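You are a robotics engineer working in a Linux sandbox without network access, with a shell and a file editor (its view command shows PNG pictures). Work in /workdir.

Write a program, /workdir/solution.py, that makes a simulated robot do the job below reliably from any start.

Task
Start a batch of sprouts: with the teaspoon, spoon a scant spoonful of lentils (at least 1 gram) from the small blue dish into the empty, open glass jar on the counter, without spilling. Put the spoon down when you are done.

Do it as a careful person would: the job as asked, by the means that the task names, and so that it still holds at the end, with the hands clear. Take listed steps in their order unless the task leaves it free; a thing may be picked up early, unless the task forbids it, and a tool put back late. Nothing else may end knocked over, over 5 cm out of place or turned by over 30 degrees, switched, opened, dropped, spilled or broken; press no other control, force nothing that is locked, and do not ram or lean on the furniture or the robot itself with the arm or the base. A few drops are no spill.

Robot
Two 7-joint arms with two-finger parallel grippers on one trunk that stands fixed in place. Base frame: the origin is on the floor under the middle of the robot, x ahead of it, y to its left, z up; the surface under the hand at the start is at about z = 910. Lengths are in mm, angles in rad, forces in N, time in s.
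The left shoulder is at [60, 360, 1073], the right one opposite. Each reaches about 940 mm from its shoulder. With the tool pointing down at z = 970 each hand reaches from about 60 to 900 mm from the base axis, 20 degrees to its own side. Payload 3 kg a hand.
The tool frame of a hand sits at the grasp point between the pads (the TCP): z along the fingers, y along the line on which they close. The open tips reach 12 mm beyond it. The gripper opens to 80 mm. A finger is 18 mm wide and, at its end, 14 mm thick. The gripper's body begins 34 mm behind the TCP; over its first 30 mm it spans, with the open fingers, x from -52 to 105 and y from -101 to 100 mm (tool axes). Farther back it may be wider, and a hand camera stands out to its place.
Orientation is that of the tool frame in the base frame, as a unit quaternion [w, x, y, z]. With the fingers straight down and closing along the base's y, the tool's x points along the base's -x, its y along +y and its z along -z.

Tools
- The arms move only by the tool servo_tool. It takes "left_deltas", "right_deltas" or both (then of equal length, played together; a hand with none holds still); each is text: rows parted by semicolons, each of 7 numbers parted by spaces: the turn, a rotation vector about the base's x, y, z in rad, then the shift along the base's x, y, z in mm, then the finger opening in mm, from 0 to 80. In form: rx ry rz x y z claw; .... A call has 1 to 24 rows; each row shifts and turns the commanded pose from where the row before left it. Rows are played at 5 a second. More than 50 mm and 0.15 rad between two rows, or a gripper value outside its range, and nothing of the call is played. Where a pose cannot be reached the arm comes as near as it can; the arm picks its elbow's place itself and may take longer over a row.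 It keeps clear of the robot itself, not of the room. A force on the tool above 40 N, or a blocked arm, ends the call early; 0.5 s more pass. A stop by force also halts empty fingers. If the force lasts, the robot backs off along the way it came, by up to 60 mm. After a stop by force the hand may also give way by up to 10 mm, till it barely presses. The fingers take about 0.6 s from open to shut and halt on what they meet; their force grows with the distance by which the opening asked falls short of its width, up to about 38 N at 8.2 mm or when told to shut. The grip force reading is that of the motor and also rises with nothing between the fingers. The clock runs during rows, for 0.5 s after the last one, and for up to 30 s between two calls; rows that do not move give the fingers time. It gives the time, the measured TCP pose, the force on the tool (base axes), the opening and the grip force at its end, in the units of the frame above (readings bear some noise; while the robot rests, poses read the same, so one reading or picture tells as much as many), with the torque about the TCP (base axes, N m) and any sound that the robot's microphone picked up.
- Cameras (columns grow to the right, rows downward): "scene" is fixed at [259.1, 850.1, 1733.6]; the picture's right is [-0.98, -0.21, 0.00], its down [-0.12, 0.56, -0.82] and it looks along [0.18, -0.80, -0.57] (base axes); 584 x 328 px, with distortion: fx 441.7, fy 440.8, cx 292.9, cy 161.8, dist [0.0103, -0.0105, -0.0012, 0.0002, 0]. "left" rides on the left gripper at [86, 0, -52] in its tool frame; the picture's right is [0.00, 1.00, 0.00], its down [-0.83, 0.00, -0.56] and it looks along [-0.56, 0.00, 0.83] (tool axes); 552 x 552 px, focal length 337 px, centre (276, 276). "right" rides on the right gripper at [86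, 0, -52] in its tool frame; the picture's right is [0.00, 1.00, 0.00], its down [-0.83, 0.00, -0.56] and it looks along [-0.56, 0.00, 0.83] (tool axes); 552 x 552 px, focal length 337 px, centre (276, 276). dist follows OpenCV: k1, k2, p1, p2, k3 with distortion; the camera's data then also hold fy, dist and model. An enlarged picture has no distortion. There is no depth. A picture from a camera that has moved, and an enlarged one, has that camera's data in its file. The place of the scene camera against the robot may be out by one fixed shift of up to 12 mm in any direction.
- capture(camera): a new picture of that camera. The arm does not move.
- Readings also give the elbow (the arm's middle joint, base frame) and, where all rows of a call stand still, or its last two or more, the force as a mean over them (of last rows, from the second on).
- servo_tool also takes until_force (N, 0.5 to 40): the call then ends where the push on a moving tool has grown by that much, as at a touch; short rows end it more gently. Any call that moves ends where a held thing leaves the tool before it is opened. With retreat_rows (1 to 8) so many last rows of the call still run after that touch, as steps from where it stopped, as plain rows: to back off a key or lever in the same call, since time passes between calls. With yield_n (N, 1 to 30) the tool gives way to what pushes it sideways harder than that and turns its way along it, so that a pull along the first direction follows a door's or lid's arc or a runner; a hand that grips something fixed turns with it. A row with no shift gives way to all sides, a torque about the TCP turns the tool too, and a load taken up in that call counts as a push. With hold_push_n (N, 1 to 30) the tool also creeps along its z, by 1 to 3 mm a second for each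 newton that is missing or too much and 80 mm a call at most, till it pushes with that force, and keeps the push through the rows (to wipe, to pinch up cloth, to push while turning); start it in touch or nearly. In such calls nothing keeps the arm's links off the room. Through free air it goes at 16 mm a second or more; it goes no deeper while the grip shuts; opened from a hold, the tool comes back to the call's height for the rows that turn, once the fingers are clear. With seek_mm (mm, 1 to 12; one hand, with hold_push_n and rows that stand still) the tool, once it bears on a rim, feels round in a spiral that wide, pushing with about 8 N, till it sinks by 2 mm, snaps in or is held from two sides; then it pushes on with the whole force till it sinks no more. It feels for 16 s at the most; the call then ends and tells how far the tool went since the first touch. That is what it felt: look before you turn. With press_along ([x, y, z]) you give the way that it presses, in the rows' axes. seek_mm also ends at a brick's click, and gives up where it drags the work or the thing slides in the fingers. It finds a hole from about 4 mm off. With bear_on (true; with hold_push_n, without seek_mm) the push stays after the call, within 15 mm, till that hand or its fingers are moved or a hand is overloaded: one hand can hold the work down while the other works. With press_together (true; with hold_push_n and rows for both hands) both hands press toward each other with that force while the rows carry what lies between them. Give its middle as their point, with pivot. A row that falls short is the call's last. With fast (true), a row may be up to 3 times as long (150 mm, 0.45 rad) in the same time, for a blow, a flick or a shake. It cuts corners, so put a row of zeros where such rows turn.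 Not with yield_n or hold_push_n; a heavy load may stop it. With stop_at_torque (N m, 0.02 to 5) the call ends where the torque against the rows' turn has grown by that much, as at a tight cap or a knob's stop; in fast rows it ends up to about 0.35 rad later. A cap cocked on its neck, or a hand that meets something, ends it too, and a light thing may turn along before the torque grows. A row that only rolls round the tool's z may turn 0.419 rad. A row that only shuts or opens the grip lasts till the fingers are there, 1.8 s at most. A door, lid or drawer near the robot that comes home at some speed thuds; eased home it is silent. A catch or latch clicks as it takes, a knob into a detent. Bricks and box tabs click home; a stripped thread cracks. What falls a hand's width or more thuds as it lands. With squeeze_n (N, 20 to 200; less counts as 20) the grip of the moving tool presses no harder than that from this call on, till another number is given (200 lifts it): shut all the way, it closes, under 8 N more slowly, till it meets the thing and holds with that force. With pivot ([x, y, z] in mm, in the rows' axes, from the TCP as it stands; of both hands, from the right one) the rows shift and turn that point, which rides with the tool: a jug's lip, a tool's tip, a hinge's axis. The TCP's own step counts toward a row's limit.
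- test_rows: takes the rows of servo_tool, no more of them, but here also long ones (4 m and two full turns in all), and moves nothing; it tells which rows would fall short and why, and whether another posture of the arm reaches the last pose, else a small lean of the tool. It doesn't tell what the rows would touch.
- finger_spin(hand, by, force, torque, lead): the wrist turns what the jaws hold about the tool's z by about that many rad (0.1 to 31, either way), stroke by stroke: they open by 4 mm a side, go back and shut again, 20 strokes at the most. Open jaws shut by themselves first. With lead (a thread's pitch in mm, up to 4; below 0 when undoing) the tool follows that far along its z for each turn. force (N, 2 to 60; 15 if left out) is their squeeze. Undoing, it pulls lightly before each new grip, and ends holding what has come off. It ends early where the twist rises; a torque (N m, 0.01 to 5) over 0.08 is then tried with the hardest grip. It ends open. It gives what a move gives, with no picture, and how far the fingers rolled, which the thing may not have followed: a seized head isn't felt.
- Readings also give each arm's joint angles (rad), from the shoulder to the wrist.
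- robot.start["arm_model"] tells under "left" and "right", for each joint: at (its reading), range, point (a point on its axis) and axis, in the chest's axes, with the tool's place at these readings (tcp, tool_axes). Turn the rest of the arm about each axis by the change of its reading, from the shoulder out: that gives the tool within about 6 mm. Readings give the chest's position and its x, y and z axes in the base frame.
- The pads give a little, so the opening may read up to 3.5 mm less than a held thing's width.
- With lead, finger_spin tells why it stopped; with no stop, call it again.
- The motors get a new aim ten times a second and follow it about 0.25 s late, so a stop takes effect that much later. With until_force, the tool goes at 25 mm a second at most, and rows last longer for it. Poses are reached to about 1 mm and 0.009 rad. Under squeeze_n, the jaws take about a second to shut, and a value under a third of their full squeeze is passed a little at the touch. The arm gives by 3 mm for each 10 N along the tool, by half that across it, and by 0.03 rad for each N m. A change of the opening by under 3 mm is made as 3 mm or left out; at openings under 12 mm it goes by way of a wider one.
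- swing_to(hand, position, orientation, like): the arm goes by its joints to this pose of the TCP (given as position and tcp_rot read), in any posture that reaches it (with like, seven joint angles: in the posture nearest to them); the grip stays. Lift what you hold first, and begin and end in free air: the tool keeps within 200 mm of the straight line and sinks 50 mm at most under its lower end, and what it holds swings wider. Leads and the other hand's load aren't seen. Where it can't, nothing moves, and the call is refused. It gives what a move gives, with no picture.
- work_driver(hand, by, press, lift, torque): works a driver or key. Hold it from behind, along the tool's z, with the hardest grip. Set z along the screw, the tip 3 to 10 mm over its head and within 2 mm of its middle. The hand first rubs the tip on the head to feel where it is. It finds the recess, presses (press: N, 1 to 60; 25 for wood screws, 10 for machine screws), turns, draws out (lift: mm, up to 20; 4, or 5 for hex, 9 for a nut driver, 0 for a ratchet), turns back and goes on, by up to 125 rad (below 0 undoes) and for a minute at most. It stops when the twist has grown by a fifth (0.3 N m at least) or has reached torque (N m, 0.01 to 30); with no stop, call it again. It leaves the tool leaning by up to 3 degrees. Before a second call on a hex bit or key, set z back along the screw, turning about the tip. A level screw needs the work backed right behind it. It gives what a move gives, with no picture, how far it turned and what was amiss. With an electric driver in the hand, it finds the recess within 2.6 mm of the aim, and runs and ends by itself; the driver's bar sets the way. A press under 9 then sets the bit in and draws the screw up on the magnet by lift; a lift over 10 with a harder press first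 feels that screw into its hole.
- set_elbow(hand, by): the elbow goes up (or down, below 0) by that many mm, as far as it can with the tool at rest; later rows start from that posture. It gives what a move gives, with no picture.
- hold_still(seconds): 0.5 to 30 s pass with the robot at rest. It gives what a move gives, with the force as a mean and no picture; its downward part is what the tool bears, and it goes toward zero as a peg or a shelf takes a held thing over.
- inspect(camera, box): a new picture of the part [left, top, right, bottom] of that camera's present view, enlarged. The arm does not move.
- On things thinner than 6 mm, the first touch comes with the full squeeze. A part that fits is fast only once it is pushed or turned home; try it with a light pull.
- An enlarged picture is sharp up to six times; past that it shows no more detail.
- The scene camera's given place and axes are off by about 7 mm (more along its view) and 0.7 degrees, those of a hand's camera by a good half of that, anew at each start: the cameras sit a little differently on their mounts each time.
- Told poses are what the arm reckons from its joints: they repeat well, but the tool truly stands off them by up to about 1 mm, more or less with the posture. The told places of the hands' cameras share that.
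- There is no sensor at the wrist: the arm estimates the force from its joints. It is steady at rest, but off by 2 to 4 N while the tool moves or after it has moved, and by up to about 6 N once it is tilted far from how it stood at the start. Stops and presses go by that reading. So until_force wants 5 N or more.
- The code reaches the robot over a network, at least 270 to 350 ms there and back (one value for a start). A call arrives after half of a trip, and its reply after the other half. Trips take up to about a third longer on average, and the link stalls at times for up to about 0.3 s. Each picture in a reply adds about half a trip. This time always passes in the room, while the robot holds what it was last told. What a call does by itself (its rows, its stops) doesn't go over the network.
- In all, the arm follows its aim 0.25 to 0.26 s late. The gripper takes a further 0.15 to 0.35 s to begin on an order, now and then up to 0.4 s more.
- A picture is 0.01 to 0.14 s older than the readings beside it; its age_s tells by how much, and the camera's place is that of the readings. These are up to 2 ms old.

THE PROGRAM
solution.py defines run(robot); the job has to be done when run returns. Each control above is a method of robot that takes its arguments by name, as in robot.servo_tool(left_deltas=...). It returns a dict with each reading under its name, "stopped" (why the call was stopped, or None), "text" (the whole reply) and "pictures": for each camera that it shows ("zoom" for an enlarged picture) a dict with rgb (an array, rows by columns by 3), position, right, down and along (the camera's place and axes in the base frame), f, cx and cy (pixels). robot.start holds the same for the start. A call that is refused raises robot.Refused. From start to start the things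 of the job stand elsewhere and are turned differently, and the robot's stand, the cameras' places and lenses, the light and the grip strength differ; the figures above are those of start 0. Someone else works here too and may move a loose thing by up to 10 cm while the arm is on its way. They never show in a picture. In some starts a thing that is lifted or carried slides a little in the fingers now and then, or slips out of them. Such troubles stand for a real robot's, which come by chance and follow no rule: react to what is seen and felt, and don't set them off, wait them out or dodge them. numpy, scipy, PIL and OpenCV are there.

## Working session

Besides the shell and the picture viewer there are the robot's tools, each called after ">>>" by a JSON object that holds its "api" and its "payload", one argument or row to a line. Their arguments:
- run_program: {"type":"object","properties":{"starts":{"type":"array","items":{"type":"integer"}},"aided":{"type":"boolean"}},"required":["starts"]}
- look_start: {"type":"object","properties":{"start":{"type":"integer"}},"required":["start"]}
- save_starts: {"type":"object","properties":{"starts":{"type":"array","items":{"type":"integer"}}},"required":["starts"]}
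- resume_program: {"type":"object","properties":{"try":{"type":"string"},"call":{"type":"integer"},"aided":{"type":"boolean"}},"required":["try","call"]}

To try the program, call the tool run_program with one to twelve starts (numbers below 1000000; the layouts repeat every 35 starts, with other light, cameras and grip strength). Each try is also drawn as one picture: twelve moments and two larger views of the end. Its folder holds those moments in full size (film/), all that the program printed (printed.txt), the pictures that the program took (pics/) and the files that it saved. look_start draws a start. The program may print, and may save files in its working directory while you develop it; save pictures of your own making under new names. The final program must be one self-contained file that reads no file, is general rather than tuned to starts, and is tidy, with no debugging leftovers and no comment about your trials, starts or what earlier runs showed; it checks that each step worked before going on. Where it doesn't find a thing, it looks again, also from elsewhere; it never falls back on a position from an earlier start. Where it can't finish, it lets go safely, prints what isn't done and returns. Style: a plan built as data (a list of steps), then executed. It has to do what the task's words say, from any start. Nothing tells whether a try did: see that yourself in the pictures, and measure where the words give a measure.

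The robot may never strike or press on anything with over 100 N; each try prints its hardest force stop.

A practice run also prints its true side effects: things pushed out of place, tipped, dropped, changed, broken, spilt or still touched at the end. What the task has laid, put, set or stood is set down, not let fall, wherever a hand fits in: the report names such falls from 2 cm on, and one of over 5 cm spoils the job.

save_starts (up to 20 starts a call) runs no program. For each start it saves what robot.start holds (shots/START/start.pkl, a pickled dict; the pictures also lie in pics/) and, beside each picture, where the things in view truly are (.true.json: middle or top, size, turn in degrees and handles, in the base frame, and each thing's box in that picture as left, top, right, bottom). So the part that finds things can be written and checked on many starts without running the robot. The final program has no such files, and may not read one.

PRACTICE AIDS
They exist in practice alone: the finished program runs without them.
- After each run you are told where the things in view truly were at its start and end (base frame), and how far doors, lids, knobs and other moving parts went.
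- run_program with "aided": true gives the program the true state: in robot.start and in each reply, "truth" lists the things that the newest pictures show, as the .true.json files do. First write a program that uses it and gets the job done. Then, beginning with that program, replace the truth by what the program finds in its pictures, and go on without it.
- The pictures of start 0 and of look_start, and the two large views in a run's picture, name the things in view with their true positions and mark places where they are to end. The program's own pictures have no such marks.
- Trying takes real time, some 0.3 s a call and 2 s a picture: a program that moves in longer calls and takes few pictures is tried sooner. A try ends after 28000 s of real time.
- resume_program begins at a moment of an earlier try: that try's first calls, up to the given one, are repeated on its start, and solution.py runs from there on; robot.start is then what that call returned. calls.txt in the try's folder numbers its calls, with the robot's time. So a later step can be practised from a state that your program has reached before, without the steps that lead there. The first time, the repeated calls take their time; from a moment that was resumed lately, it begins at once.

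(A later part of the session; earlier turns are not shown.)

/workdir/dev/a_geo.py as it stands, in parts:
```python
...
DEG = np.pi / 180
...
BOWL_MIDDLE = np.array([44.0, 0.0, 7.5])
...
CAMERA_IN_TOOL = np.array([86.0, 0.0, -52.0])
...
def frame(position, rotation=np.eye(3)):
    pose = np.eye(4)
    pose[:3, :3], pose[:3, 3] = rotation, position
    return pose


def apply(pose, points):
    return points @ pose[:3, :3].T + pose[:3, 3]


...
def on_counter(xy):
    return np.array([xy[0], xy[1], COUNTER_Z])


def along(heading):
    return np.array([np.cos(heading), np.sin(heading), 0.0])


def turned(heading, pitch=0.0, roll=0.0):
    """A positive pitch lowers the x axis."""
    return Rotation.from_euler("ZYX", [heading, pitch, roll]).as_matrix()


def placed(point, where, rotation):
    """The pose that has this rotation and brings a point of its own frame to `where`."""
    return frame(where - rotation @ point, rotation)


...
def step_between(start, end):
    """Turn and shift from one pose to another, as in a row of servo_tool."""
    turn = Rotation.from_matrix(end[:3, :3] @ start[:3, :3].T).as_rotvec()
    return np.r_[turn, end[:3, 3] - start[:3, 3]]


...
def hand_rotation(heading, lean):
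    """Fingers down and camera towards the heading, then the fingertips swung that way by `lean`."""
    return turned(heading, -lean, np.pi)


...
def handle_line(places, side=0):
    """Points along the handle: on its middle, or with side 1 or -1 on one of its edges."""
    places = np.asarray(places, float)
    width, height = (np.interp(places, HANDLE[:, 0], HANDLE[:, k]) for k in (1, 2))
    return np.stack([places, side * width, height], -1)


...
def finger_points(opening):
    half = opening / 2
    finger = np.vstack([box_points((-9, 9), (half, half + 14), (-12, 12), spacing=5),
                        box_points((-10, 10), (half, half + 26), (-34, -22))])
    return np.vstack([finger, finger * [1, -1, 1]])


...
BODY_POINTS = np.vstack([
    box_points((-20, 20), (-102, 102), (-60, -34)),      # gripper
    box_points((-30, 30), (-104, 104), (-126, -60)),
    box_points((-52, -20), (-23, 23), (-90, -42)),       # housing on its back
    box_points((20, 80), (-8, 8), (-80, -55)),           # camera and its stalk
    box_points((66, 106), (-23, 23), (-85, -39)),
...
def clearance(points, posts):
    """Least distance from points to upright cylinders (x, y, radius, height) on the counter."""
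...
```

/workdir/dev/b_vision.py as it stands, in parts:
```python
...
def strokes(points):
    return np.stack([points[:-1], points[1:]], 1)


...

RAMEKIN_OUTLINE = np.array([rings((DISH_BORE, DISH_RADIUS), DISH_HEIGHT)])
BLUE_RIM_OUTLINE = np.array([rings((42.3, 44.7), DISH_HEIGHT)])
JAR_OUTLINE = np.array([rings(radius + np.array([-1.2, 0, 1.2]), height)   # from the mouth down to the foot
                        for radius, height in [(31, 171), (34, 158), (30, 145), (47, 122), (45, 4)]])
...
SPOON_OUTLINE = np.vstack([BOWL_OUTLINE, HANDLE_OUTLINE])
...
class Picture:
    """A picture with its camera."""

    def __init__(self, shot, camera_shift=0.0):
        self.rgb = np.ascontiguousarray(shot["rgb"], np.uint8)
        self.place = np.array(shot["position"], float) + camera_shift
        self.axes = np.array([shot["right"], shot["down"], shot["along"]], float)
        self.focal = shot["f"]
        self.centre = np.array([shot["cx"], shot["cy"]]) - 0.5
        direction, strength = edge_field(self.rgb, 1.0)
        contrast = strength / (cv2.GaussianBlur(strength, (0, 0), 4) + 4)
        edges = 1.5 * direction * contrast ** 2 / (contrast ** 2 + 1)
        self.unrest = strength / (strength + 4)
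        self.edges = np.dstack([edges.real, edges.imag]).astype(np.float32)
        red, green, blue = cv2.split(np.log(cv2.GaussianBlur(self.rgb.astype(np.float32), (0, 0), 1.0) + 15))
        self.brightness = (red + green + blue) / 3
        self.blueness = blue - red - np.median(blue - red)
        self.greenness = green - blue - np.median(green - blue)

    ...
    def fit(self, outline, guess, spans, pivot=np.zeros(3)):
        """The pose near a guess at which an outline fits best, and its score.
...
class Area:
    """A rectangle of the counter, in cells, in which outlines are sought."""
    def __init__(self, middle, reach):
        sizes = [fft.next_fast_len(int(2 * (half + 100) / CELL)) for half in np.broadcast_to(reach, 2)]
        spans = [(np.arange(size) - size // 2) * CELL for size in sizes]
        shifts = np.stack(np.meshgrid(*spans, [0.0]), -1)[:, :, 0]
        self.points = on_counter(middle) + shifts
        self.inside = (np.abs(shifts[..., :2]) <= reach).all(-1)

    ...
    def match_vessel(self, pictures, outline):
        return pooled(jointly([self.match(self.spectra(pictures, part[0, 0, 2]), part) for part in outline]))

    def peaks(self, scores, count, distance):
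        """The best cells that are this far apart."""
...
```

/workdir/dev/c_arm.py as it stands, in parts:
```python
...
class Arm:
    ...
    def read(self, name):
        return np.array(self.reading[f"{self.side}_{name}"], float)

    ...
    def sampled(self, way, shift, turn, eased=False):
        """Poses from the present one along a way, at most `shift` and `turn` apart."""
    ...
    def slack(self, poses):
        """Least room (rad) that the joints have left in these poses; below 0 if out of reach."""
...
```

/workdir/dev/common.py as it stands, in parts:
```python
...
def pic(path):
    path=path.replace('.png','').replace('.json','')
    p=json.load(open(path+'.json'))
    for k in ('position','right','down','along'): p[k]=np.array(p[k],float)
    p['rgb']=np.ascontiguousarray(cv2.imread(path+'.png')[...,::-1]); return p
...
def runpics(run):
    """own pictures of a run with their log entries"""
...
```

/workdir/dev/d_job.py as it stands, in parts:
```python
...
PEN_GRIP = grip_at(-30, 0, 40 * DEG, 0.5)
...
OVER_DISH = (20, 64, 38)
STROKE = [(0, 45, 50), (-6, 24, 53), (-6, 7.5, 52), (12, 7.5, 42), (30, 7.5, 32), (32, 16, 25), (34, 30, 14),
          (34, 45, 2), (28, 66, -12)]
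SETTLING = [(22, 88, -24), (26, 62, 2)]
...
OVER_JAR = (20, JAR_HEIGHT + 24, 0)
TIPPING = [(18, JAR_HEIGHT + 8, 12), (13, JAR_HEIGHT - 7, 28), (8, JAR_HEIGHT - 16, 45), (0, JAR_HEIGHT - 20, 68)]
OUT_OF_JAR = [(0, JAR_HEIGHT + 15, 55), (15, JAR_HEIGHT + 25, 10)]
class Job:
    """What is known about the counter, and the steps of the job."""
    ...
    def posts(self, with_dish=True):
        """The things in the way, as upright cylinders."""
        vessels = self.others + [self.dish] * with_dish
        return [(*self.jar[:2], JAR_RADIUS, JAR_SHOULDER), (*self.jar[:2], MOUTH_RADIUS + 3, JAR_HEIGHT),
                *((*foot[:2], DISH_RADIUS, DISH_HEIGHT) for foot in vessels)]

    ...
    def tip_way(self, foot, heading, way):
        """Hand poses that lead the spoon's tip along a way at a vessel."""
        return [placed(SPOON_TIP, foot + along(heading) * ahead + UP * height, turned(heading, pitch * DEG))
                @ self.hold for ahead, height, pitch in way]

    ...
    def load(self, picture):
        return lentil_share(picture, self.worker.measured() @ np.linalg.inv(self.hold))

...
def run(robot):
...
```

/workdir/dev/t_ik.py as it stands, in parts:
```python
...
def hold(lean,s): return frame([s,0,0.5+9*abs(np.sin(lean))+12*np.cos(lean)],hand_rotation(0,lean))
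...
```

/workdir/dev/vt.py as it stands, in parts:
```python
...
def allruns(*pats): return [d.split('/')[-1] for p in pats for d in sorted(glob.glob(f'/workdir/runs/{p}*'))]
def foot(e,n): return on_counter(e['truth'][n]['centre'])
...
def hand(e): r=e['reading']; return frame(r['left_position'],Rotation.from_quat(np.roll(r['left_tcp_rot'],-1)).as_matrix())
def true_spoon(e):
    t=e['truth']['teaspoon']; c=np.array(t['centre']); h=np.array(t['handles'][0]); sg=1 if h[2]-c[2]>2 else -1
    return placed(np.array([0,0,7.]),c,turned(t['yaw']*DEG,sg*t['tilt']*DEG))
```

```bash
cd /workdir/dev; cat stubs.py; echo ------; cat harness.py; echo ------; cat vt.py; echo -----; cat common.py; echo -----; cat t11.py; echo ----; cat ends.py; echo ----; cat mont.py; echo; cat stops.py
```

```text
AHEAD = np.array([620.0, 0.0, COUNTER_Z])
CLOSE_UP = [106, 0, 446, 340]
class Picture:
    def __init__(s,shot,arm): pass
def _foot(n): return on_counter(TR[n]['centre'])
def _spoon():
    t=TR['teaspoon']; c=np.array(t['centre']); h=np.array(t['handles'][0]); sg=1 if h[2]-c[2]>2 else -1
    return placed(np.array([0,0,7.]),c,turned(t['yaw']*DEG,sg*t['tilt']*DEG))
def find_dishes(p): return _foot('lentil dish'),[_foot(n) for n in ('radish seed dish','measuring cup') if n in TR]
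def find_jar(p): return _foot('mason jar')
def find_spoon(p,near=None):
    S=_spoon(); t=TR['teaspoon']
    if t['tilt']>5: print('ODD SPOON',t); return None
    if near is not None and (apart(S,near)[0]>15 or apart(S,near)[1]>0.25): return None
    return frame(on_counter(S[:3,3]),turned(heading_of(S)))
def measure_dish(p,f): return _foot('lentil dish')
def measure_jar(p,f): return _foot('mason jar')
def measure_held_spoon(p,hand,hold):
    S=hand@np.linalg.inv(hold); t=TR['teaspoon']; p0=np.arcsin(-S[2,0]); T=_spoon()
    return T if apart(S,T)[1]<0.3 and t['tilt']<50 else S
def lentil_share(p,s): return 1


------


import pickle as _pk, sys as _sys
TR={}; LOG=[]
class _Proxy:
    def __init__(s,r): s._r=r; s.start=r.start; s.Refused=r.Refused; s.last=r.start; s._note(r.start)
    def _note(s,rep):
        for t in rep.get('truth',[]): TR[t['name']]=t
    def __getattr__(s,n):
        def f(**k):
            rep=getattr(s._r,n)(**k); s._note(rep)
            if 'left_position' in rep: s.last=rep
            fr=_sys._getframe(1); tags=[]
            while fr and fr.f_code.co_name!='run': tags.append(fr.f_code.co_name); fr=fr.f_back
            LOG.append(dict(call=n,tags=tags,args={a:b for a,b in k.items() if 'deltas' not in a},truth=dict(TR),seen=[t['name'] for t in rep.get('truth',[])],
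                            reading={a:b for a,b in s.last.items() if a.startswith(('left_','right_','clock','stopped'))}))
            return rep
        return f
_run=run
def run(robot):
    try: _run(_Proxy(robot))
    finally: _pk.dump(LOG,open('log.pkl','wb'))
------
exec(open('/workdir/dev/a_geo.py').read()); exec(open('/workdir/dev/b_vision.py').read())
from common import load,pic,runpics,montage,gam,ortho
import glob,time,sys,pickle
np.set_printoptions(suppress=True,linewidth=200,precision=2)
def allruns(*pats): return [d.split('/')[-1] for p in pats for d in sorted(glob.glob(f'/workdir/runs/{p}*'))]
def foot(e,n): return on_counter(e['truth'][n]['centre'])
def P(e): return Picture(pic(e['file']))
def surveys(run):
    L=runpics(run); out=[]; cur=[]
    for e in L+[dict(tag='')]:
        if e['tag'].startswith('survey'): cur.append(e)
        elif cur: out.append(cur); cur=[]
    return out
def hand(e): r=e['reading']; return frame(r['left_position'],Rotation.from_quat(np.roll(r['left_tcp_rot'],-1)).as_matrix())
def true_spoon(e):
    t=e['truth']['teaspoon']; c=np.array(t['centre']); h=np.array(t['handles'][0]); sg=1 if h[2]-c[2]>2 else -1
    return placed(np.array([0,0,7.]),c,turned(t['yaw']*DEG,sg*t['tilt']*DEG))
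-----
import pickle, json, glob, numpy as np
def load(s):
    d=pickle.load(open(f'/workdir/shots/{s}/start.pkl','rb'))
    T={}
    for f in glob.glob(f'/workdir/shots/{s}/pics/*.true.json'):
        for t in json.load(open(f))['things']:
            T.setdefault(t['name'],dict(t,boxes={}))['boxes'][f.split('_')[-1].split('.')[0]]=t.get('box')
    return d,T
import cv2
def montage(ims,cols,path,scale=1.0,labels=None):
    ims=[np.ascontiguousarray(i) for i in ims]
    if scale!=1: ims=[cv2.resize(i,None,fx=scale,fy=scale,interpolation=cv2.INTER_AREA if scale<1 else cv2.INTER_CUBIC) for i in ims]
    h=max(i.shape[0] for i in ims); w=max(i.shape[1] for i in ims)
    rows=(len(ims)+cols-1)//cols
    M=np.zeros((rows*h,cols*w,3),np.uint8)
    for k,i in enumerate(ims):
        if i.ndim==2: i=np.dstack([i]*3)
        y,x=(k//cols)*h,(k%cols)*w
        M[y:y+i.shape[0],x:x+i.shape[1]]=i
        if labels: cv2.putText(M,str(labels[k]),(x+3,y+16),0,0.5,(255,255,0),1)
    cv2.imwrite(path,M[...,::-1])
def pic(path):
    path=path.replace('.png','').replace('.json','')
    p=json.load(open(path+'.json'))
    for k in ('position','right','down','along'): p[k]=np.array(p[k],float)
    p['rgb']=np.ascontiguousarray(cv2.imread(path+'.png')[...,::-1]); return p
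def proj(p,P):
    d=np.asarray(P,float)-p['position']; z=d@p['along']
    return np.stack([p['cx']+p['f']*(d@p['right'])/z-0.5,p['cy']+p.get('fy',p['f'])*(d@p['down'])/z-0.5],-1)
def ortho(p,o,ex,ey,xr,yr,s):
    x=np.arange(xr[0],xr[1],1/s); y=np.arange(yr[1],yr[0],-1/s)
    P=np.asarray(o,float)+x[None,:,None]*np.asarray(ex,float)+y[:,None,None]*np.asarray(ey,float)
    uv=proj(p,P).astype(np.float32)
    return cv2.remap(p['rgb'],uv[...,0],uv[...,1],cv2.INTER_CUBIC)
def gam(im,g=0.6): return (255*(im/255.)**g).astype(np.uint8)
def grid(im,xr,yr,s,step=10):
    im=im.copy(); o=im.copy()
    for x in range(int(np.ceil(xr[0]/step))*step,xr[1],step):
        u=int(round((x-xr[0])*s)); cv2.line(o,(u,0),(u,im.shape[0]),(0,255,0),1); cv2.putText(im,str(x),(u+2,12),0,0.4,(255,255,0),1);cv2.putText(o,str(x),(u+2,12),0,0.4,(255,255,0),1)
    for y in range(int(np.ceil(yr[0]/step))*step,yr[1],step):
        v=int(round((yr[1]-y)*s)); cv2.line(o,(0,v),(im.shape[1],v),(0,255,0),1); cv2.putText(im,str(y),(2,v-2),0,0.4,(255,255,0),1);cv2.putText(o,str(y),(2,v-2),0,0.4,(255,255,0),1)
    return cv2.addWeighted(im,0.7,o,0.3,0)
def runpics(run):
    """own pictures of a run with their log entries"""
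    import os
    d=glob.glob(f'/workdir/runs/{run}')[0]
    L=[e for e in pickle.load(open(d+'/log.pkl','rb')) if e['call'] in('capture','inspect')]
    F=[f for f in sorted(glob.glob(d+'/pics/*.png')) if not os.path.basename(f).startswith('000')]
    assert len(L)==len(F),(run,len(L),len(F))
    for e,f in zip(L,F): e['file']=f; e['tag']='/'.join(t for t in e['tags'][::-1] if t!='look')
    return L
-----
from calib import *
from multiprocessing import Pool
CAM=np.array([86,0,-52.]); 
def toolpic(shot,H):
    s=dict(shot); I=np.linalg.inv(H); s['position']=apply(I,np.array(shot['position']))
    for k in('right','down','along'): s[k]=I[:3,:3]@np.array(shot[k])
    p=Picture(s); p.rgb=p.brightness=p.blueness=p.greenness=p.unrest=None; return p
def H_of(r,c): return frame(r[c+'_position'],Rotation.from_quat(np.roll(r[c+'_tcp_rot'],-1)).as_matrix())
PS=[]
for s in range(40):
    d,_=load(s)
    for c in('left','right'): PS.append((toolpic(d['pictures'][c],H_of(d,c)),d[c+'_opening'],(s,c)))
for run in allruns('017'):
    L=runpics(run)
    for e in L[:3]+[e for e in L if e['tag']=='take_spoon/grasp'][:1]: PS.append((toolpic(pic(e['file']),hand(e)),e['reading']['left_opening'],run))
print(np.mean([p.place for p,_,_ in PS],0),np.std([p.place for p,_,_ in PS],0),np.std([p.focal for p,_,_ in PS]))
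px=[(442,386,9),(466,433,9),(460,388,9),(484,435,9),(428,432,9),(460,434,9),(441,469,-9),(530,496,10),(492,524.5,-10),(416,466,-9),(412,385,9)]
p=PS[0][0]; V=[]
for u,v,x in px:
    r=np.array([(u-.5-p.centre[0])/p.focal,(v-.5-p.centre[1])/p.focal,1])@p.axes; V.append(p.place+r*(x-p.place[0])/r[0]-[0,40,0])
V=np.array(V); V[:,1]+=14-V[2,1]
E=[(0,1),(2,3),(4,5),(5,6),(5,7),(6,8),(9,6),(10,2)]
def outline(V,op):
    o=np.array([strokes(np.linspace(V[a],V[b],11)) for a,b in E])+[0,op/2,0]; return np.vstack([o,o*[1,-1,1]])
def f(a):
    cv2.setNumThreads(0); i,V=a; F,sc=PS[i][0].fit(outline(V,PS[i][1]),np.eye(4),(13,11,13,0,0)); return np.r_[F[:3,3],sc]
for it in range(4):
    with Pool(2) as pl: X=np.array(pl.map(f,[(i,V) for i in range(len(PS))]))
    print(it,X[:80].mean(0),X[:80].std(0),np.percentile(X[:,3],[0,5,50]))
    if it==3: break
    def tot(V): return np.mean([p.agreement(outline(V,op)+x[:3],0).mean() for (p,op,_),x in list(zip(PS,X))[40::2]])
    b=tot(V)
    for st in (0.5,0.25,0.12):
        for k in range(len(V)):
            for ax in (1,2):
                for sg in (1,-1):
                    for rep in range(4):
                        W=V.copy(); W[k,ax]+=sg*st; t=tot(W)
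                        if t>b: b,V=t,W
                        else: break
print(V.round(1).tolist()); pickle.dump((V,X),open('/tmp/fing.pkl','wb'))
for k,run in enumerate(allruns('017')):
    x=X[80+4*k:84+4*k]; s=int(run.split('start')[1]); print(run[9:],'start',X[2*s],'surv',x[:3,:3].mean(0),x[:3,:3].std(0),'op30',x[3,:3]-x[:3,:3].mean(0),'dishcal',-CAL[run][:3]@PS[0][0].axes)
----
import sys
from common import *
ims=[];lab=[]
for d in sorted(glob.glob(f'/workdir/runs/{sys.argv[1]}*')):
    n=d.split('/')[-1]; L=runpics(n)
    sc=[e for e in L if e['tag'].startswith('scoop')][-2:]
    w=[e for e in L if e['tag'].startswith('withdraw')][-1:]
    row=[cv2.resize(pic(e['file'])['rgb'][80:300,206:346],None,fx=1.2,fy=1.2) for e in sc]+[cv2.resize(pic(e['file'])['rgb'][60:492,60:492],(264,264),interpolation=cv2.INTER_AREA) for e in w]
    ims.append(gam(np.hstack(row),0.8)); lab.append(n)
montage(ims,3,'/tmp/m1.png',1,lab)
----
import sys
from common import *
L=list(enumerate(runpics(sys.argv[1])))
sel=sys.argv[2]
L=[L[i] for i in eval(sel)] if ',' in sel else eval('L'+sel)
montage([pic(e['file'])['rgb'] for i,e in L],int(sys.argv[3]),'/tmp/m1.png',float(sys.argv[4]),[f"{i} {e['tag']}" for i,e in L])

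import sys,pickle,glob,numpy as np
for d in sorted(glob.glob(f'/workdir/runs/{sys.argv[1]}*')):
    L=pickle.load(open(d+'/log.pkl','rb'))
    for i,e in enumerate(L):
        r=e['reading']; st=r.get('stopped')
        back = i+1<len(L) and L[i+1]['tags'][-1]in('set_claw','let_go') 
        if e['call']=='servo_tool' and e['tags'][-1]not in('set_claw','let_go') and (back or (st and 'feel' not in e['tags'])):
            print(d.split('_')[-1],i,'/'.join(e['tags'][::-1]),(st or '')[:25],np.round(r['left_position']).astype(int),np.round(r['left_joint angles'],1),r['left_opening'])
```

```bash
cd /workdir/dev; ls ../runs | tail -16; python3 mont.py 017_start3 '[:]' 6 0.5 2>&1 | tail -3; cat calib.py; cat t9.py; cat t7.py
```

```text
015_start14
015_start33
016_start14
016_start33
017_start1
017_start10
017_start12
017_start16
017_start19
017_start22
017_start25
017_start28
017_start3
017_start30
017_start31
017_start6
from vt import *
from scipy.optimize import least_squares
import os
RB=42.8
def dish3(p,f0):
    A=Area(f0,15); f,s=A.peak(A.match_rings([p],[np.vstack([ring(45,46),ring(42.8,46),ring(40,46)])])[0])
    px=np.linalg.norm(p.place-f-UP*46)/p.focal; w=max(0.8,0.7*px)
    a,b=ring(RB+w,46)[:,0],ring(RB-w,46)[:,0]
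    x,sc=climb(lambda d:(p.sample(p.blueness,a+f+d)-p.sample(p.blueness,b+f+d)).mean(),[1,1,2])
    return f+x,s,sc
def corrected(shot,c):
    shot=dict(shot); ax=np.array([shot['right'],shot['down'],shot['along']])
    shot['position']=shot['position']+c[:3]@ax; ax=Rotation.from_rotvec(c[3:]*DEG).as_matrix()@ax
    shot['right'],shot['down'],shot['along']=ax; return shot
def left(e): return e['args']['camera']=='left'
def calibrate(run):
    obs=[]
    for e in runpics(run):
        if not left(e) or e['call']!='capture' or 'lentil dish' not in e['seen']: continue
        p=P(e); f0=foot(e,'lentil dish'); uv=p.project(ring(45,46)[:,0]+f0)
        if uv.min()<0 or uv.max()>551 or not e['tag'].startswith(('survey','scoop','take','put')): continue
        f,s,sc=dish3(p,f0)
        if s>0.4: obs.append((p,f,f0,np.linalg.norm(p.place-f-UP*46)))
    def res(c):
        o=[]
        for p,f,f0,d in obs:
            m=p.axes@(f+UP*46-p.place); t=Rotation.from_rotvec(c[3:]*DEG).as_matrix()@(p.axes@(f0+UP*46-p.place)-c[:3])
            r=m-t; u=m/d; ra=r@u; o.append(r-u*ra+u*ra*(1 if d<200 else 0.05))
        return np.r_[np.ravel(o),c[3:]*1.0,c[:3]*0.05]
    r=least_squares(res,np.zeros(6),loss='soft_l1'); return r.x,np.sqrt(np.mean(r.fun[:-6]**2)),len(obs)
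CAL=pickle.load(open('cal.pkl','rb')) if os.path.exists('cal.pkl') else {}
def PC(e): return Picture(corrected(pic(e['file']),CAL[e['file'].split('/')[3]]))
if __name__=='__main__':
    for run in allruns(*sys.argv[1:]):
        c,rms,n=calibrate(run); CAL[run]=c; print(run,c,round(rms,2),n)
    pickle.dump(CAL,open('cal.pkl','wb')); C=np.array(list(CAL.values())); print(C.mean(0),C.std(0))
from vt import *
from multiprocessing import Pool
def one(run):
    cv2.setNumThreads(0); out=[]
    for e in runpics(run):
        if not e['tag'].endswith('look_at_spoon'): continue
        H=hand(e); T=true_spoon(e)
        if e['tag'].startswith('take'):
            S,sc=P(e).fit(SPOON_OUTLINE[:7],T,(12,12,14,4,0))
            T=frame(foot(e,'teaspoon'),turned(heading_of(S)))
            shift=H[:3,:3].T@(apply(T,BOWL_MIDDLE)-apply(S,BOWL_MIDDLE)); hold=np.linalg.inv(T)@H; continue
        p=Picture(pic(e['file']),H[:3,:3]@shift)
        S,sc=p.fit(SPOON_OUTLINE[:7],H@np.linalg.inv(hold),(15,1.5,3,2,22),handle_line(hold[0,3]+5)); hold=np.linalg.inv(S)@H
        d=apply(np.linalg.inv(T)@S,BOWL_MIDDLE)-BOWL_MIDDLE
        out.append((e,p.rgb,p.greenness,sc,d,abs(np.arcsin(S[2,0]))/DEG-e['truth']['teaspoon']['tilt'],lentil_share(p,apply(S,BOWL_INSIDE)),np.arcsin(hold[2,0])/DEG-40))
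    return out
with Pool(2) as p: RR=p.map(one,allruns('017'),1)
R=[r for o in RR for r in o if r[0]['truth']['teaspoon']['tilt']<44]
X=np.array([[r[3],*r[4],r[5],r[7]] for r in R]); print(len(X),'score dx dy dz dpitch inhand\n',np.percentile(X,[0,5,25,50,75,95,100],0))
for o in RR: print(o[0][0]['file'].split('/')[3][9:],' '.join(f'{r[6]:.2f}'[1:] for r in o))
ims=[]
for o in RR:
    r=[r for r in o if r[0]['tag'].startswith('scoop')][-1]
    ims.append(np.vstack([gam(r[1],.8)[70:310,206:346],cv2.applyColorMap(np.clip(r[2]*400+60,0,255).astype(np.uint8),cv2.COLORMAP_JET)[70:310,206:346,::-1]]))
montage(ims,12,'/tmp/m1.png')
from calib import *
from multiprocessing import Pool
def one(e):
    cv2.setNumThreads(0); rng=np.random.default_rng(len(e['file'])+int(e['reading']['clock']))
    p=P(e); T=frame(foot(e,'teaspoon'),turned(e['truth']['teaspoon']['yaw']*DEG)); t=time.time()
    g=T@frame([*rng.uniform(-9,9,2),0],turned(rng.uniform(-5,5)*DEG))
    S,sc=p.fit(SPOON_OUTLINE,g,(22,18,10,9,0)); t=time.time()-t
    S2,sc2=p.fit(SPOON_OUTLINE,T,(9,9,10,2,0))
    d=np.full(3,np.nan)
    if left(e): d=(np.linalg.inv(T)@PC(e).fit(SPOON_OUTLINE,T,(5,5,6,2,0))[0])[:3,3]
    return e,S,sc,sc2,spoon_likeness(p,S),apart(S,S2)[0],d,t
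if __name__=='__main__':
    with Pool(2) as p: R=p.map(one,[e for run in allruns('016','017') for e in runpics(run) if e['tag'].endswith(('grasp','lay'))],1)
    R.sort(key=lambda r:r[4]); print(len(R),np.mean([r[7] for r in R]))
    for k,n in ((2,'score'),(4,'like'),(5,'apart')): print(n,np.percentile([r[k] for r in R],[0,2,5,10,50,90,95,100]))
    print('worse',[round(r[3]-r[2],2) for r in R if r[3]-r[2]>0.02])
    print(np.nanmedian([r[6] for r in R],0),np.nanstd([r[6] for r in R],0))
    ims=[]
    for r in R[:5]+sorted(R,key=lambda r:-r[5])[:5]:
        p=P(r[0]); im=gam(p.rgb,0.7)
        for uv in p.project(apply(r[1],SPOON_OUTLINE[:,::2,0].reshape(-1,3))): cv2.circle(im,tuple(int(round(x)) for x in uv),1,(0,255,0),-1)
        ims.append(im[0:480,126:426])
    montage(ims,10,'/tmp/m1.png',0.6)
```

View /workdir/start0/pics/000_scene.png

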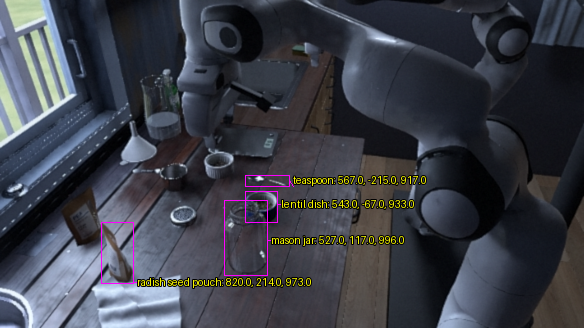

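View /tmp/m1.png

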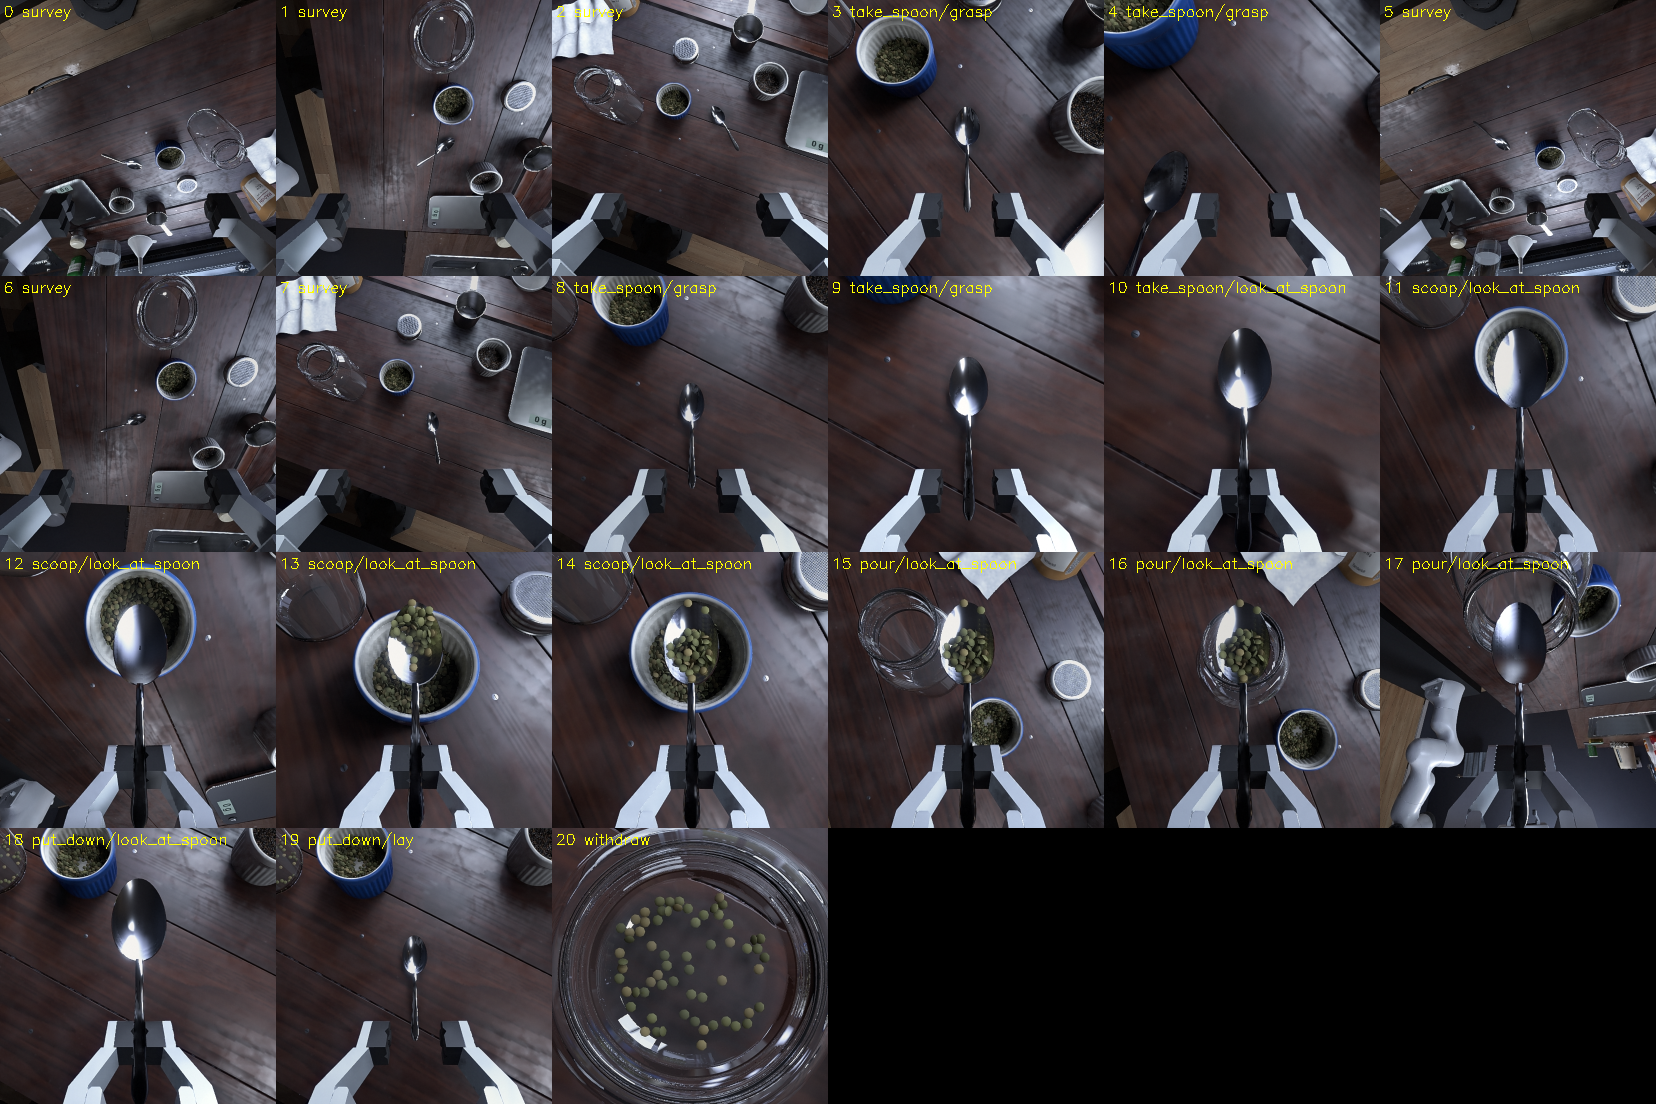

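```bash
cd /workdir/dev; export OMP_NUM_THREADS=1; cat > t13.py <<'EOF'
from vt import *
from multiprocessing import Pool
V=np.array([[9,9.2,5.5],[9,9.3,-4.3],[9,13.9,8.1],[9,14.2,-7.4],[9,0.1,-6.9],[9,8,-7.3],[-9,8,-7.2],[10,15.8,-20.9],[-10,14.7,-19.4],[-9,1,-6.7],[9,1.1,7.8]])
E=[(0,1),(2,3),(4,5),(5,6),(5,7),(6,8),(9,6),(10,2)]
def outline(op):
    o=np.array([strokes(np.linspace(V[a],V[b],11)) for a,b in E])+[0,op/2,0]; return np.vstack([o,o*[1,-1,1]])
def H_of(r,c): return frame(r[c+'_position'],Rotation.from_quat(np.roll(r[c+'_tcp_rot'],-1)).as_matrix())
def C_of(s): return frame(s['position'],np.array([s['right'],s['down'],s['along']]).T)
def withcam(s,C): return dict(s,position=C[:3,3],right=C[:3,0],down=C[:3,1],along=C[:3,2])
def one(run):
    cv2.setNumThreads(0)
    d,_=load(int(run.split('start')[1])); s=d['pictures']['left']; H=H_of(d,'left')
    F,sc=Picture(s).fit(outline(80),H,(13,11,13,0,0))
    cam=np.linalg.inv(F)@C_of(s); shift=cam[:3,3]-(np.linalg.inv(H)@C_of(s))[:3,3]
    var=[];sp=[];di=[]
    for e in runpics(run):
        if e['args']['camera']!='left' or e['call']!='capture': continue
        s=pic(e['file']); H=hand(e); var.append(step_between(cam,np.linalg.inv(H)@C_of(s)))
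        def two(): return Picture(s,H[:3,:3]@shift),Picture(withcam(s,H@cam))
        if e['tag']=='take_spoon/look_at_spoon':
            T=frame(foot(e,'teaspoon'),turned(e['truth']['teaspoon']['yaw']*DEG))
            sp.append(np.ravel([apply(np.linalg.inv(T)@p.fit(SPOON_OUTLINE[:7],T,(6,6,8,3,0))[0],BOWL_MIDDLE)-BOWL_MIDDLE for p in two()]))
        if e['tag'].startswith('scoop'):
            T=frame(foot(e,'lentil dish'),turned(e['truth']['teaspoon']['yaw']*DEG))
            di.append(np.r_[e['truth']['teaspoon']['tilt'],np.ravel([(np.linalg.inv(T)@p.fit(BLUE_RIM_OUTLINE,T,(9,9,0,0,0))[0])[:2,3] for p in two()])])
    print(run,round(sc,2),shift,'var',np.std(var,0)*[57,57,57,1,1,1],'spoon',np.mean(sp,0))
    return sp,di
with Pool(2) as p: R=p.map(one,allruns('016','017'),1)
sp=np.array([np.mean(r[0],0) for r in R]); di=np.vstack([r[1] for r in R])
print(sp.mean(0),sp.std(0)); print(di.mean(0),di.std(0)); m=di[:,0]>25; print(di[m].mean(0),di[m].std(0))
EOF
python3 t13.py
```

```text
016_start14 0.8 [-0.5  -1.26  1.72] var [0.05 0.07 0.08 0.48 0.43 0.21] spoon nan
017_start10 0.46 [ 5.28 -0.37 -4.99] var [0.06 0.06 0.06 1.09 0.75 0.44] spoon [ 0.09 -4.83  1.8  -1.56 -2.1   1.5 ]
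017_start12 0.71 [ 3.35  0.8  -5.78] var [0.04 0.05 0.05 0.95 0.71 0.71] spoon [ 2.65  1.66  2.8  -0.97  0.32  1.3 ]
017_start19 0.75 [ 5.92  4.95 -5.54] var [0.07 0.05 0.07 1.06 0.44 0.52] spoon [ 2.7   0.28  3.54 -0.47  1.22  2.08]
017_start25 0.77 [-2.01 -3.45  5.52] var [0.07 0.06 0.05 0.46 0.66 0.38] spoon [ 0.84  2.32  0.82 -0.67  0.3   0.41]
017_start3 0.83 [1.62 0.28 0.65] var [0.08 0.03 0.07 0.68 0.48 0.39] spoon [ 0.22 -1.69  1.27 -0.87  0.7   1.02]
017_start31 0.65 [ 1.69 -0.85  4.14] var [0.06 0.07 0.06 0.94 0.9  0.35] spoon [ 0.11 -2.43  2.15 -0.61  0.38  1.34]
016_start33 0.57 [-1.27 -4.11  0.81] var [0.05 0.08 0.05 0.6  0.82 0.34] spoon nan
017_start1 0.81 [-9.44  2.71  1.55] var [0.07 0.05 0.06 0.54 0.43 0.39] spoon [-1.87 -0.39  1.32 -0.9  -0.15  2.06]
017_start16 0.76 [ 5.02  0.15 -3.18] var [0.1  0.08 0.08 0.35 0.82 0.38] spoon [-0.01  1.34  1.38 -0.7  -0.09  0.98]
017_start22 0.8 [ 3.58  3.49 -0.69] var [0.06 0.08 0.06 0.37 0.69 0.35] spoon [-0.97  1.65  1.34 -0.92 -0.6   1.11]
017_start28 0.73 [-0.37  1.17  1.66] var [0.06 0.04 0.05 0.71 0.4  0.36] spoon [-0.13 -1.89  2.81 -1.62  0.5   1.71]
017_start30 0.51 [-4.36  1.58  2.65] var [0.06 0.1  0.08 0.76 0.57 0.37] spoon [-0.07 -0.78  2.36 -0.43  1.34  2.32]
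017_start6 0.76 [ 0.19 -2.99  0.42] var [0.05 0.04 0.06 0.6  0.75 0.49] spoon [-1.29  2.96  1.42 -1.23 -0.    1.39]
numpy/_core/fromnumeric.py:3860: RuntimeWarning: Mean of empty slice.
  return _methods._mean(a, axis=axis, dtype=dtype,
numpy/_core/_methods.py:144: RuntimeWarning: invalid value encountered in scalar divide
  ret = ret.dtype.type(ret / rcount)
numpy/_core/fromnumeric.py:3860: RuntimeWarning: Mean of empty slice.
  return _methods._mean(a, axis=axis, dtype=dtype,
numpy/_core/_methods.py:144: RuntimeWarning: invalid value encountered in scalar divide
  ret = ret.dtype.type(ret / rcount)
numpy/_core/fromnumeric.py:3860: RuntimeWarning: Mean of empty slice.
  return _methods._mean(a, axis=axis, dtype=dtype,
numpy/_core/_methods.py:144: RuntimeWarning: invalid value encountered in scalar divide
  ret = ret.dtype.type(ret / rcount)
Traceback (most recent call last):
  File "/workdir/dev/t13.py", line 29, in <module>
    sp=np.array([np.mean(r[0],0) for r in R]); di=np.vstack([r[1] for r in R])
ValueError: setting an array element with a sequence. The requested array has an inhomogeneous shape after 1 dimensions. The detected shape was (14,) + inhomogeneous part.
```

```bash
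cd /workdir/dev; export OMP_NUM_THREADS=1; sed -i "s/allruns('016','017')/allruns('017')/; s/^E=\[/V[:,2]+=1.4\nE=[/; s/    print(run,round.*/    print(run,np.mean(di,0)[3:],np.std(di,0)[3:])/" t13.py; python3 t13.py
```

```text
017_start10 [-1.09 -0.94] [1.1  0.62]
017_start12 [-0.79  0.37] [0.69 0.14]
017_start19 [1.32 1.09] [0.8  0.39]
017_start25 [-0.87 -0.13] [0.97 0.2 ]
017_start3 [-0.23  0.52] [0.35 0.26]
017_start31 [-0.45  0.67] [0.39 0.26]
017_start1 [0.26 0.62] [0.57 0.4 ]
017_start16 [-0.71 -0.24] [0.59 0.17]
017_start22 [-0.2  -0.13] [0.37 0.44]
017_start28 [-0.86  0.7 ] [0.82 0.58]
017_start30 [-0.62  1.29] [1.51 0.34]
017_start6 [-1.69  0.21] [0.79 0.34]
[ 1.09 -0.14  0.8   0.    0.16  0.31] [1.34 2.2  0.76 0.36 0.86 0.52]
[16.5   0.36  0.16 -0.49  0.34] [13.12  1.78  2.06  1.09  0.7 ]
[37.75  0.12  0.09  0.09  0.33] [0.6  1.59 1.92 0.68 0.82]
```

```bash
cd /workdir/dev; python3 stops.py 017 | cut -c1-170; cat > moved.py <<'EOF'
import sys,pickle,glob,numpy as np
for d in sorted(glob.glob(f'/workdir/runs/{sys.argv[1]}*')):
    L=pickle.load(open(d+'/log.pkl','rb'))
    for i,(a,b) in enumerate(zip(L,L[1:])):
        for n in a['truth']:
            if n=='teaspoon' or 'centre' not in a['truth'][n]: continue
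            dd=np.subtract(b['truth'][n]['centre'],a['truth'][n]['centre'])
            if np.linalg.norm(dd)>1.5: print(d.split('_')[-1],i+1,n,dd,'/'.join(b['tags'][::-1]))
EOF
python3 moved.py 01[67]
```

```text
start1 17 lay_out_spoon/move/play stopped in row 11 (right  [ 400  521 1300] [-0.1 -0.5 -0.3  2.  -0.1  1.7 -1.3] 79.9
start1 62 take_spoon/grasp/move/play  [ 530 -241  966] [ 0.7  0.9  0.6  1.2 -1.2  1.3 -1.2] 30.0
start16 34 lay_out_spoon/move/play stopped in row 12 (right  [ 401  521 1300] [-0.3 -0.5 -0.1  2.  -0.   1.7 -1.4] 80.0
start16 59 take_spoon/grasp/travel/move/play  [ 562 -134 1121] [ 0.6  1.   0.6  0.4 -0.4  2.   0.2] 30.4
start16 80 take_spoon/move/play stopped in row 5 (left ha [ 546 -142  976] [ 0.4  0.6  0.6  1.7 -1.2  1.1 -1.2] 0.0
start16 152 put_down/travel/move/play stopped in row 7 (left ha [ 529 -147 1108] [ 0.6  0.4  0.4  1.6 -0.9  1.2 -1.4] 0.0
start22 35 take_spoon/move/play stopped in row 6 (left ha [441 -15 980] [ 0.3 -0.   0.5  2.5 -1.3  0.4 -1.3] 0.0
start22 58 scoop/move/play stopped in row 13 (left h [ 541  -56 1028] [ 0.4  0.4  0.5  1.8 -0.8  1.2 -1.2] 0.0
start25 19 take_spoon/move/play stopped in row 6 (left ha [ 521 -188  988] [ 0.8  0.7  0.4  1.3 -1.   1.4 -1.1] 0.0
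start31 33 take_spoon/move/play stopped in row 6 (left ha [ 560 -194  983] [ 0.7  0.7  0.4  1.4 -1.1  1.1 -1.3] 0.0
start31 55 take_spoon/move/play stopped in row 8 (left ha [ 553 -197  998] [ 0.7  0.6  0.4  1.5 -1.   1.1 -1.3] 0.0
```

```bash
cd /workdir/dev; export OMP_NUM_THREADS=1; python3 - <<'EOF'
import re
s=open('b_vision.py').read()
s=s.replace('''    def __init__(self, shot, camera_shift=0.0):
        self.rgb = np.ascontiguousarray(shot["rgb"], np.uint8)
        self.place = np.array(shot["position"], float) + camera_shift
''','''    def __init__(self, shot, place):
        self.rgb = np.ascontiguousarray(shot["rgb"], np.uint8)
        self.place = place
''')
s=s.replace('''RAMEKIN_OUTLINE =''','''def finger_outline(opening):
    """The edges of both fingers that the hand's camera sees, in the tool's frame."""
    corners = np.array([
        [9, 9.2, 6.9], [9, 9.3, -2.9], [9, 13.9, 9.5], [9, 14.2, -6.0], [9, 0.1, -5.5], [9, 8, -5.9],
        [-9, 8, -5.8], [10, 15.8, -19.5], [-10, 14.7, -18.0], [-9, 1, -5.3], [9, 1.1, 9.2]]) + [0, opening / 2, 0]
    finger = np.array([strokes(np.linspace(corners[start], corners[end], 11))
                       for start, end in [(0, 1), (2, 3), (4, 5), (5, 6), (5, 7), (6, 8), (9, 6), (10, 2)]])
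    return np.vstack([finger, finger * [1, -1, 1]])


RAMEKIN_OUTLINE =''',1)
open('b_vision.py','w').write(s)
s=open('vt.py').read()
s=s.replace("def P(e): return Picture(pic(e['file']))","""def H_of(r,c): return frame(r[c+'_position'],Rotation.from_quat(np.roll(r[c+'_tcp_rot'],-1)).as_matrix())
_M={}
def mount(run,c):
    if (run,c) not in _M:
        o=[]
        for e in [e for e in runpics(run) if e['args']['camera']==c and e['call']=='capture'][:3]:
            H=H_of(e['reading'],c); p=Picture(pic(e['file']),apply(H,CAMERA_IN_TOOL))
            o.append(apply(np.linalg.inv(p.fit(finger_outline(e['reading'][c+'_opening']),H,(15,13,15,0,0))[0]),p.place))
        _M[run,c]=np.median(o,0)
    return _M[run,c]
def P(e):
    c=e['args']['camera']; return Picture(pic(e['file']),apply(H_of(e['reading'],c),mount(e['file'].split('/')[3],c)))""")
open('vt.py','w').write(s)
EOF
cat > t14.py <<'EOF'
from vt import *
from multiprocessing import Pool
def one(run):
    cv2.setNumThreads(0); txt=''; V=[]; rng=np.random.default_rng(1)
    for e in runpics(run):
        if not e['tag'].endswith('look_at_spoon'): continue
        H=hand(e); p=P(e)
        if e['tag'].startswith('take'):
            S,sc=p.fit(SPOON_OUTLINE[:7],true_spoon(e),(8,6,1.5,4,0)); hold=np.linalg.inv(S)@H; txt+=' |'; k=0; kk=0
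        else:
            S,sc=p.fit(SPOON_OUTLINE[:7],H@np.linalg.inv(hold),(15,1.5,3,2,22),handle_line(hold[0,3]+5)); hold=np.linalg.inv(S)@H
        txt+=f" {e['tag'][:2]}{hold[0,3]:.0f}/{np.arcsin(hold[2,0])/DEG:.0f}"
        for tag,name,O,F in(('scoop','lentil dish',RAMEKIN_OUTLINE,BLUE_RIM_OUTLINE),('pour','mason jar',JAR_OUTLINE,JAR_OUTLINE[:4])):
            if not e['tag'].startswith(tag): continue
            k+=1
            if k in(3,4,7): continue
            f=foot(e,name); A=Area(f,125); s=A.match_vessel([p],O); c=list(A.peaks(s,2,15))
            G,sc=p.fit(F,frame(f+[4,4,0]),(10,10,0,0,0))
            bad=max(p.fit(F,frame(f+along(rng.uniform(0,7))*r),(10,10,0,0,0))[1] for r in(20,30,50,80))
            V.append([k,np.linalg.norm(A.points[c[0]]-f),s[c[0]],s[c[1]],np.linalg.norm(G[:3,3]-f),sc,bad])
    return run[9:]+txt,V
with Pool(2) as p: R=p.map(one,allruns('017'),1)
for r in R: print(r[0])
V=np.vstack([r[1] for r in R])
for k in(1,2,5,6): print(k,'peakerr s1 s2 fiterr sc bad',(V[:,0]==k).sum(),'\n',np.percentile(V[V[:,0]==k,1:],[0,50,100],0))
EOF
python3 t14.py
```

```text
1 | ta-29/40 sc-29/39 sc-29/39 sc-28/36 sc-29/38 po-28/36 po-28/34 po-28/35 pu-29/35
10 | ta-29/39 sc-28/47 sc-27/47 sc-27/46 sc-27/45 po-27/46 po-27/45 po-26/44 pu-28/50
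12 | ta-29/40 sc-29/38 sc-29/37 sc-28/36 sc-29/37
16 | ta-31/39 | ta-31/40 sc-28/43 sc-28/42 sc-26/39 sc-26/41 po-26/42 po-26/43 po-25/43 pu-15/43 | ta-30/40 | ta-29/39 pu-27/42
19 | ta-30/40 sc-28/43 sc-27/42 sc-26/41 sc-27/42 po-27/40 po-26/38 po-23/39 pu-20/43
22 | ta-30/39 | ta-29/40 | ta-28/40 sc-24/43 sc-23/43 sc-22/40 sc-23/43 po-20/45 po-20/44 po-20/42 pu-20/43
25 | ta-30/40 | ta-29/40 sc-29/38 sc-29/38 sc-28/37 sc-29/38 po-27/39 po-28/40 po-28/39 pu-27/38
28 | ta-28/40 sc-28/39 sc-28/37 sc-27/37 sc-28/37 po-28/36 po-28/37 po-27/35 pu-28/36
3 | ta-30/40 sc-31/39 sc-30/38 sc-30/37 sc-30/36 po-30/37 po-30/35 po-29/33 pu-30/35
30 | ta-31/40 sc-31/39 sc-31/39 sc-30/37 sc-31/38 po-30/38 po-31/39 po-27/38 pu-27/40
31 | ta-31/39 | ta-30/40 | ta-30/40 sc-30/40 sc-30/39 sc-28/36 sc-30/36 po-29/36 po-29/35 po-28/35 pu-27/37
6 | ta-29/39 sc-29/39 sc-29/40 sc-28/39 sc-29/39 po-29/39 po-29/39 po-29/38 pu-29/36
1 peakerr s1 s2 fiterr sc bad 12 
 [[0.   0.56 0.22 0.7  0.47 0.17]
 [1.25 0.61 0.29 1.61 0.53 0.2 ]
 [1.77 0.67 0.35 3.   0.57 0.28]]
2 peakerr s1 s2 fiterr sc bad 12 
 [[0.   0.56 0.22 0.34 0.51 0.14]
 [1.25 0.67 0.26 0.9  0.57 0.16]
 [2.5  0.72 0.31 2.01 0.61 0.18]]
5 peakerr s1 s2 fiterr sc bad 11 
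 [[0.   0.24 0.1  0.47 0.27 0.13]
 [1.77 0.27 0.12 0.92 0.3  0.15]
 [3.54 0.29 0.15 2.89 0.33 0.22]]
6 peakerr s1 s2 fiterr sc bad 11 
 [[1.25 0.17 0.13 0.3  0.2  0.11]
 [2.8  0.2  0.15 0.86 0.24 0.14]
 [5.59 0.22 0.17 2.12 0.25 0.17]]
```

```bash
cd /workdir/dev; export OMP_NUM_THREADS=1; cat > t15.py <<'EOF'
from vt import *
exec(open('c_arm.py').read()); exec(open('d_job.py').read())
class R: start=load(0)[0]
J=Job(R); J.dish=on_counter([600,0]); J.jar=on_counter([600,500]); a=J.worker
for s in(-40,-30,-24,-18,-12):
    o=[]
    for lean in(28,34,40,46,52,58):
        J.hold=placed(np.zeros(3),PEN_GRIP[:3,3]+[s+30,0,(s+30)*0.18],hand_rotation(0,lean*DEG))
        w=J.tip_way(J.dish,0.3,[OVER_DISH,*STROKE,*SETTLING]); a.pose=w[0]; H=a.sampled(w[1:],3,0.03)
        pts=np.vstack([BODY_POINTS,finger_points(6)])
        o.append('%5.1f/%4.0f/%.2f'%(min(clearance(apply(h,pts),J.posts()) for h in H),min(apply(h,pts)[:,2].min() for h in H)-910,a.slack(w)))
    print(s,*o)
J.hold=PEN_GRIP
for nj in [(-45,205,-5),(-30,205,-5)]:
  print(nj)
  for x in(440,520,620,716,810):
    o=[]
    for y in(0,79,150,212,310):
        J.jar=on_counter([x,y]); m=[(a.slack(J.tip_way(J.jar,h*DEG,[nj,OVER_JAR,*TIPPING[1:],*OUT_OF_JAR])),h) for h in range(-20,121,10)]; o.append('%.2f@%d'%max(m))
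    print(x,*o)
EOF
python3 t15.py
```

```text
-40  14.2/  34/0.55  14.5/  28/0.55  15.0/  22/0.57  15.8/  15/0.56  16.7/   6/0.57  17.2/  -8/0.57
-30   7.6/  38/0.55   8.2/  34/0.55   8.9/  27/0.56   9.8/  21/0.56   9.9/  11/0.56   9.6/  -2/0.56
-24   4.7/  40/0.55   5.6/  37/0.55   5.9/  30/0.56   6.3/  24/0.55   5.9/  14/0.56   5.1/   1/0.55
-18   3.3/  43/0.55   3.0/  40/0.55   3.1/  34/0.56   2.8/  28/0.55   1.9/  18/0.55   1.1/   4/0.55
-12   1.1/  44/0.55   0.6/  44/0.54   0.3/  37/0.55  -0.4/  31/0.54  -1.2/  21/0.55  -1.1/   8/0.54
(-45, 205, -5)
440 1.02@50 0.85@50 0.74@60 0.67@70 0.61@80
520 1.10@40 1.08@60 0.96@70 0.88@70 0.82@80
620 0.71@50 0.90@50 1.05@60 1.11@70 1.13@80
716 -1.00@120 0.34@60 0.54@60 0.67@70 0.76@80
810 -1.00@120 -1.00@120 -1.00@120 -1.00@120 -1.00@120
(-30, 205, -5)
440 1.02@50 0.85@50 0.74@60 0.67@70 0.61@80
520 1.10@40 1.08@60 0.96@70 0.88@70 0.82@80
620 0.71@50 0.91@60 1.05@60 1.13@70 1.13@80
716 -1.00@120 0.34@60 0.54@60 0.67@70 0.76@80
810 -1.00@120 -1.00@120 -1.00@120 -1.00@120 -1.00@120
```

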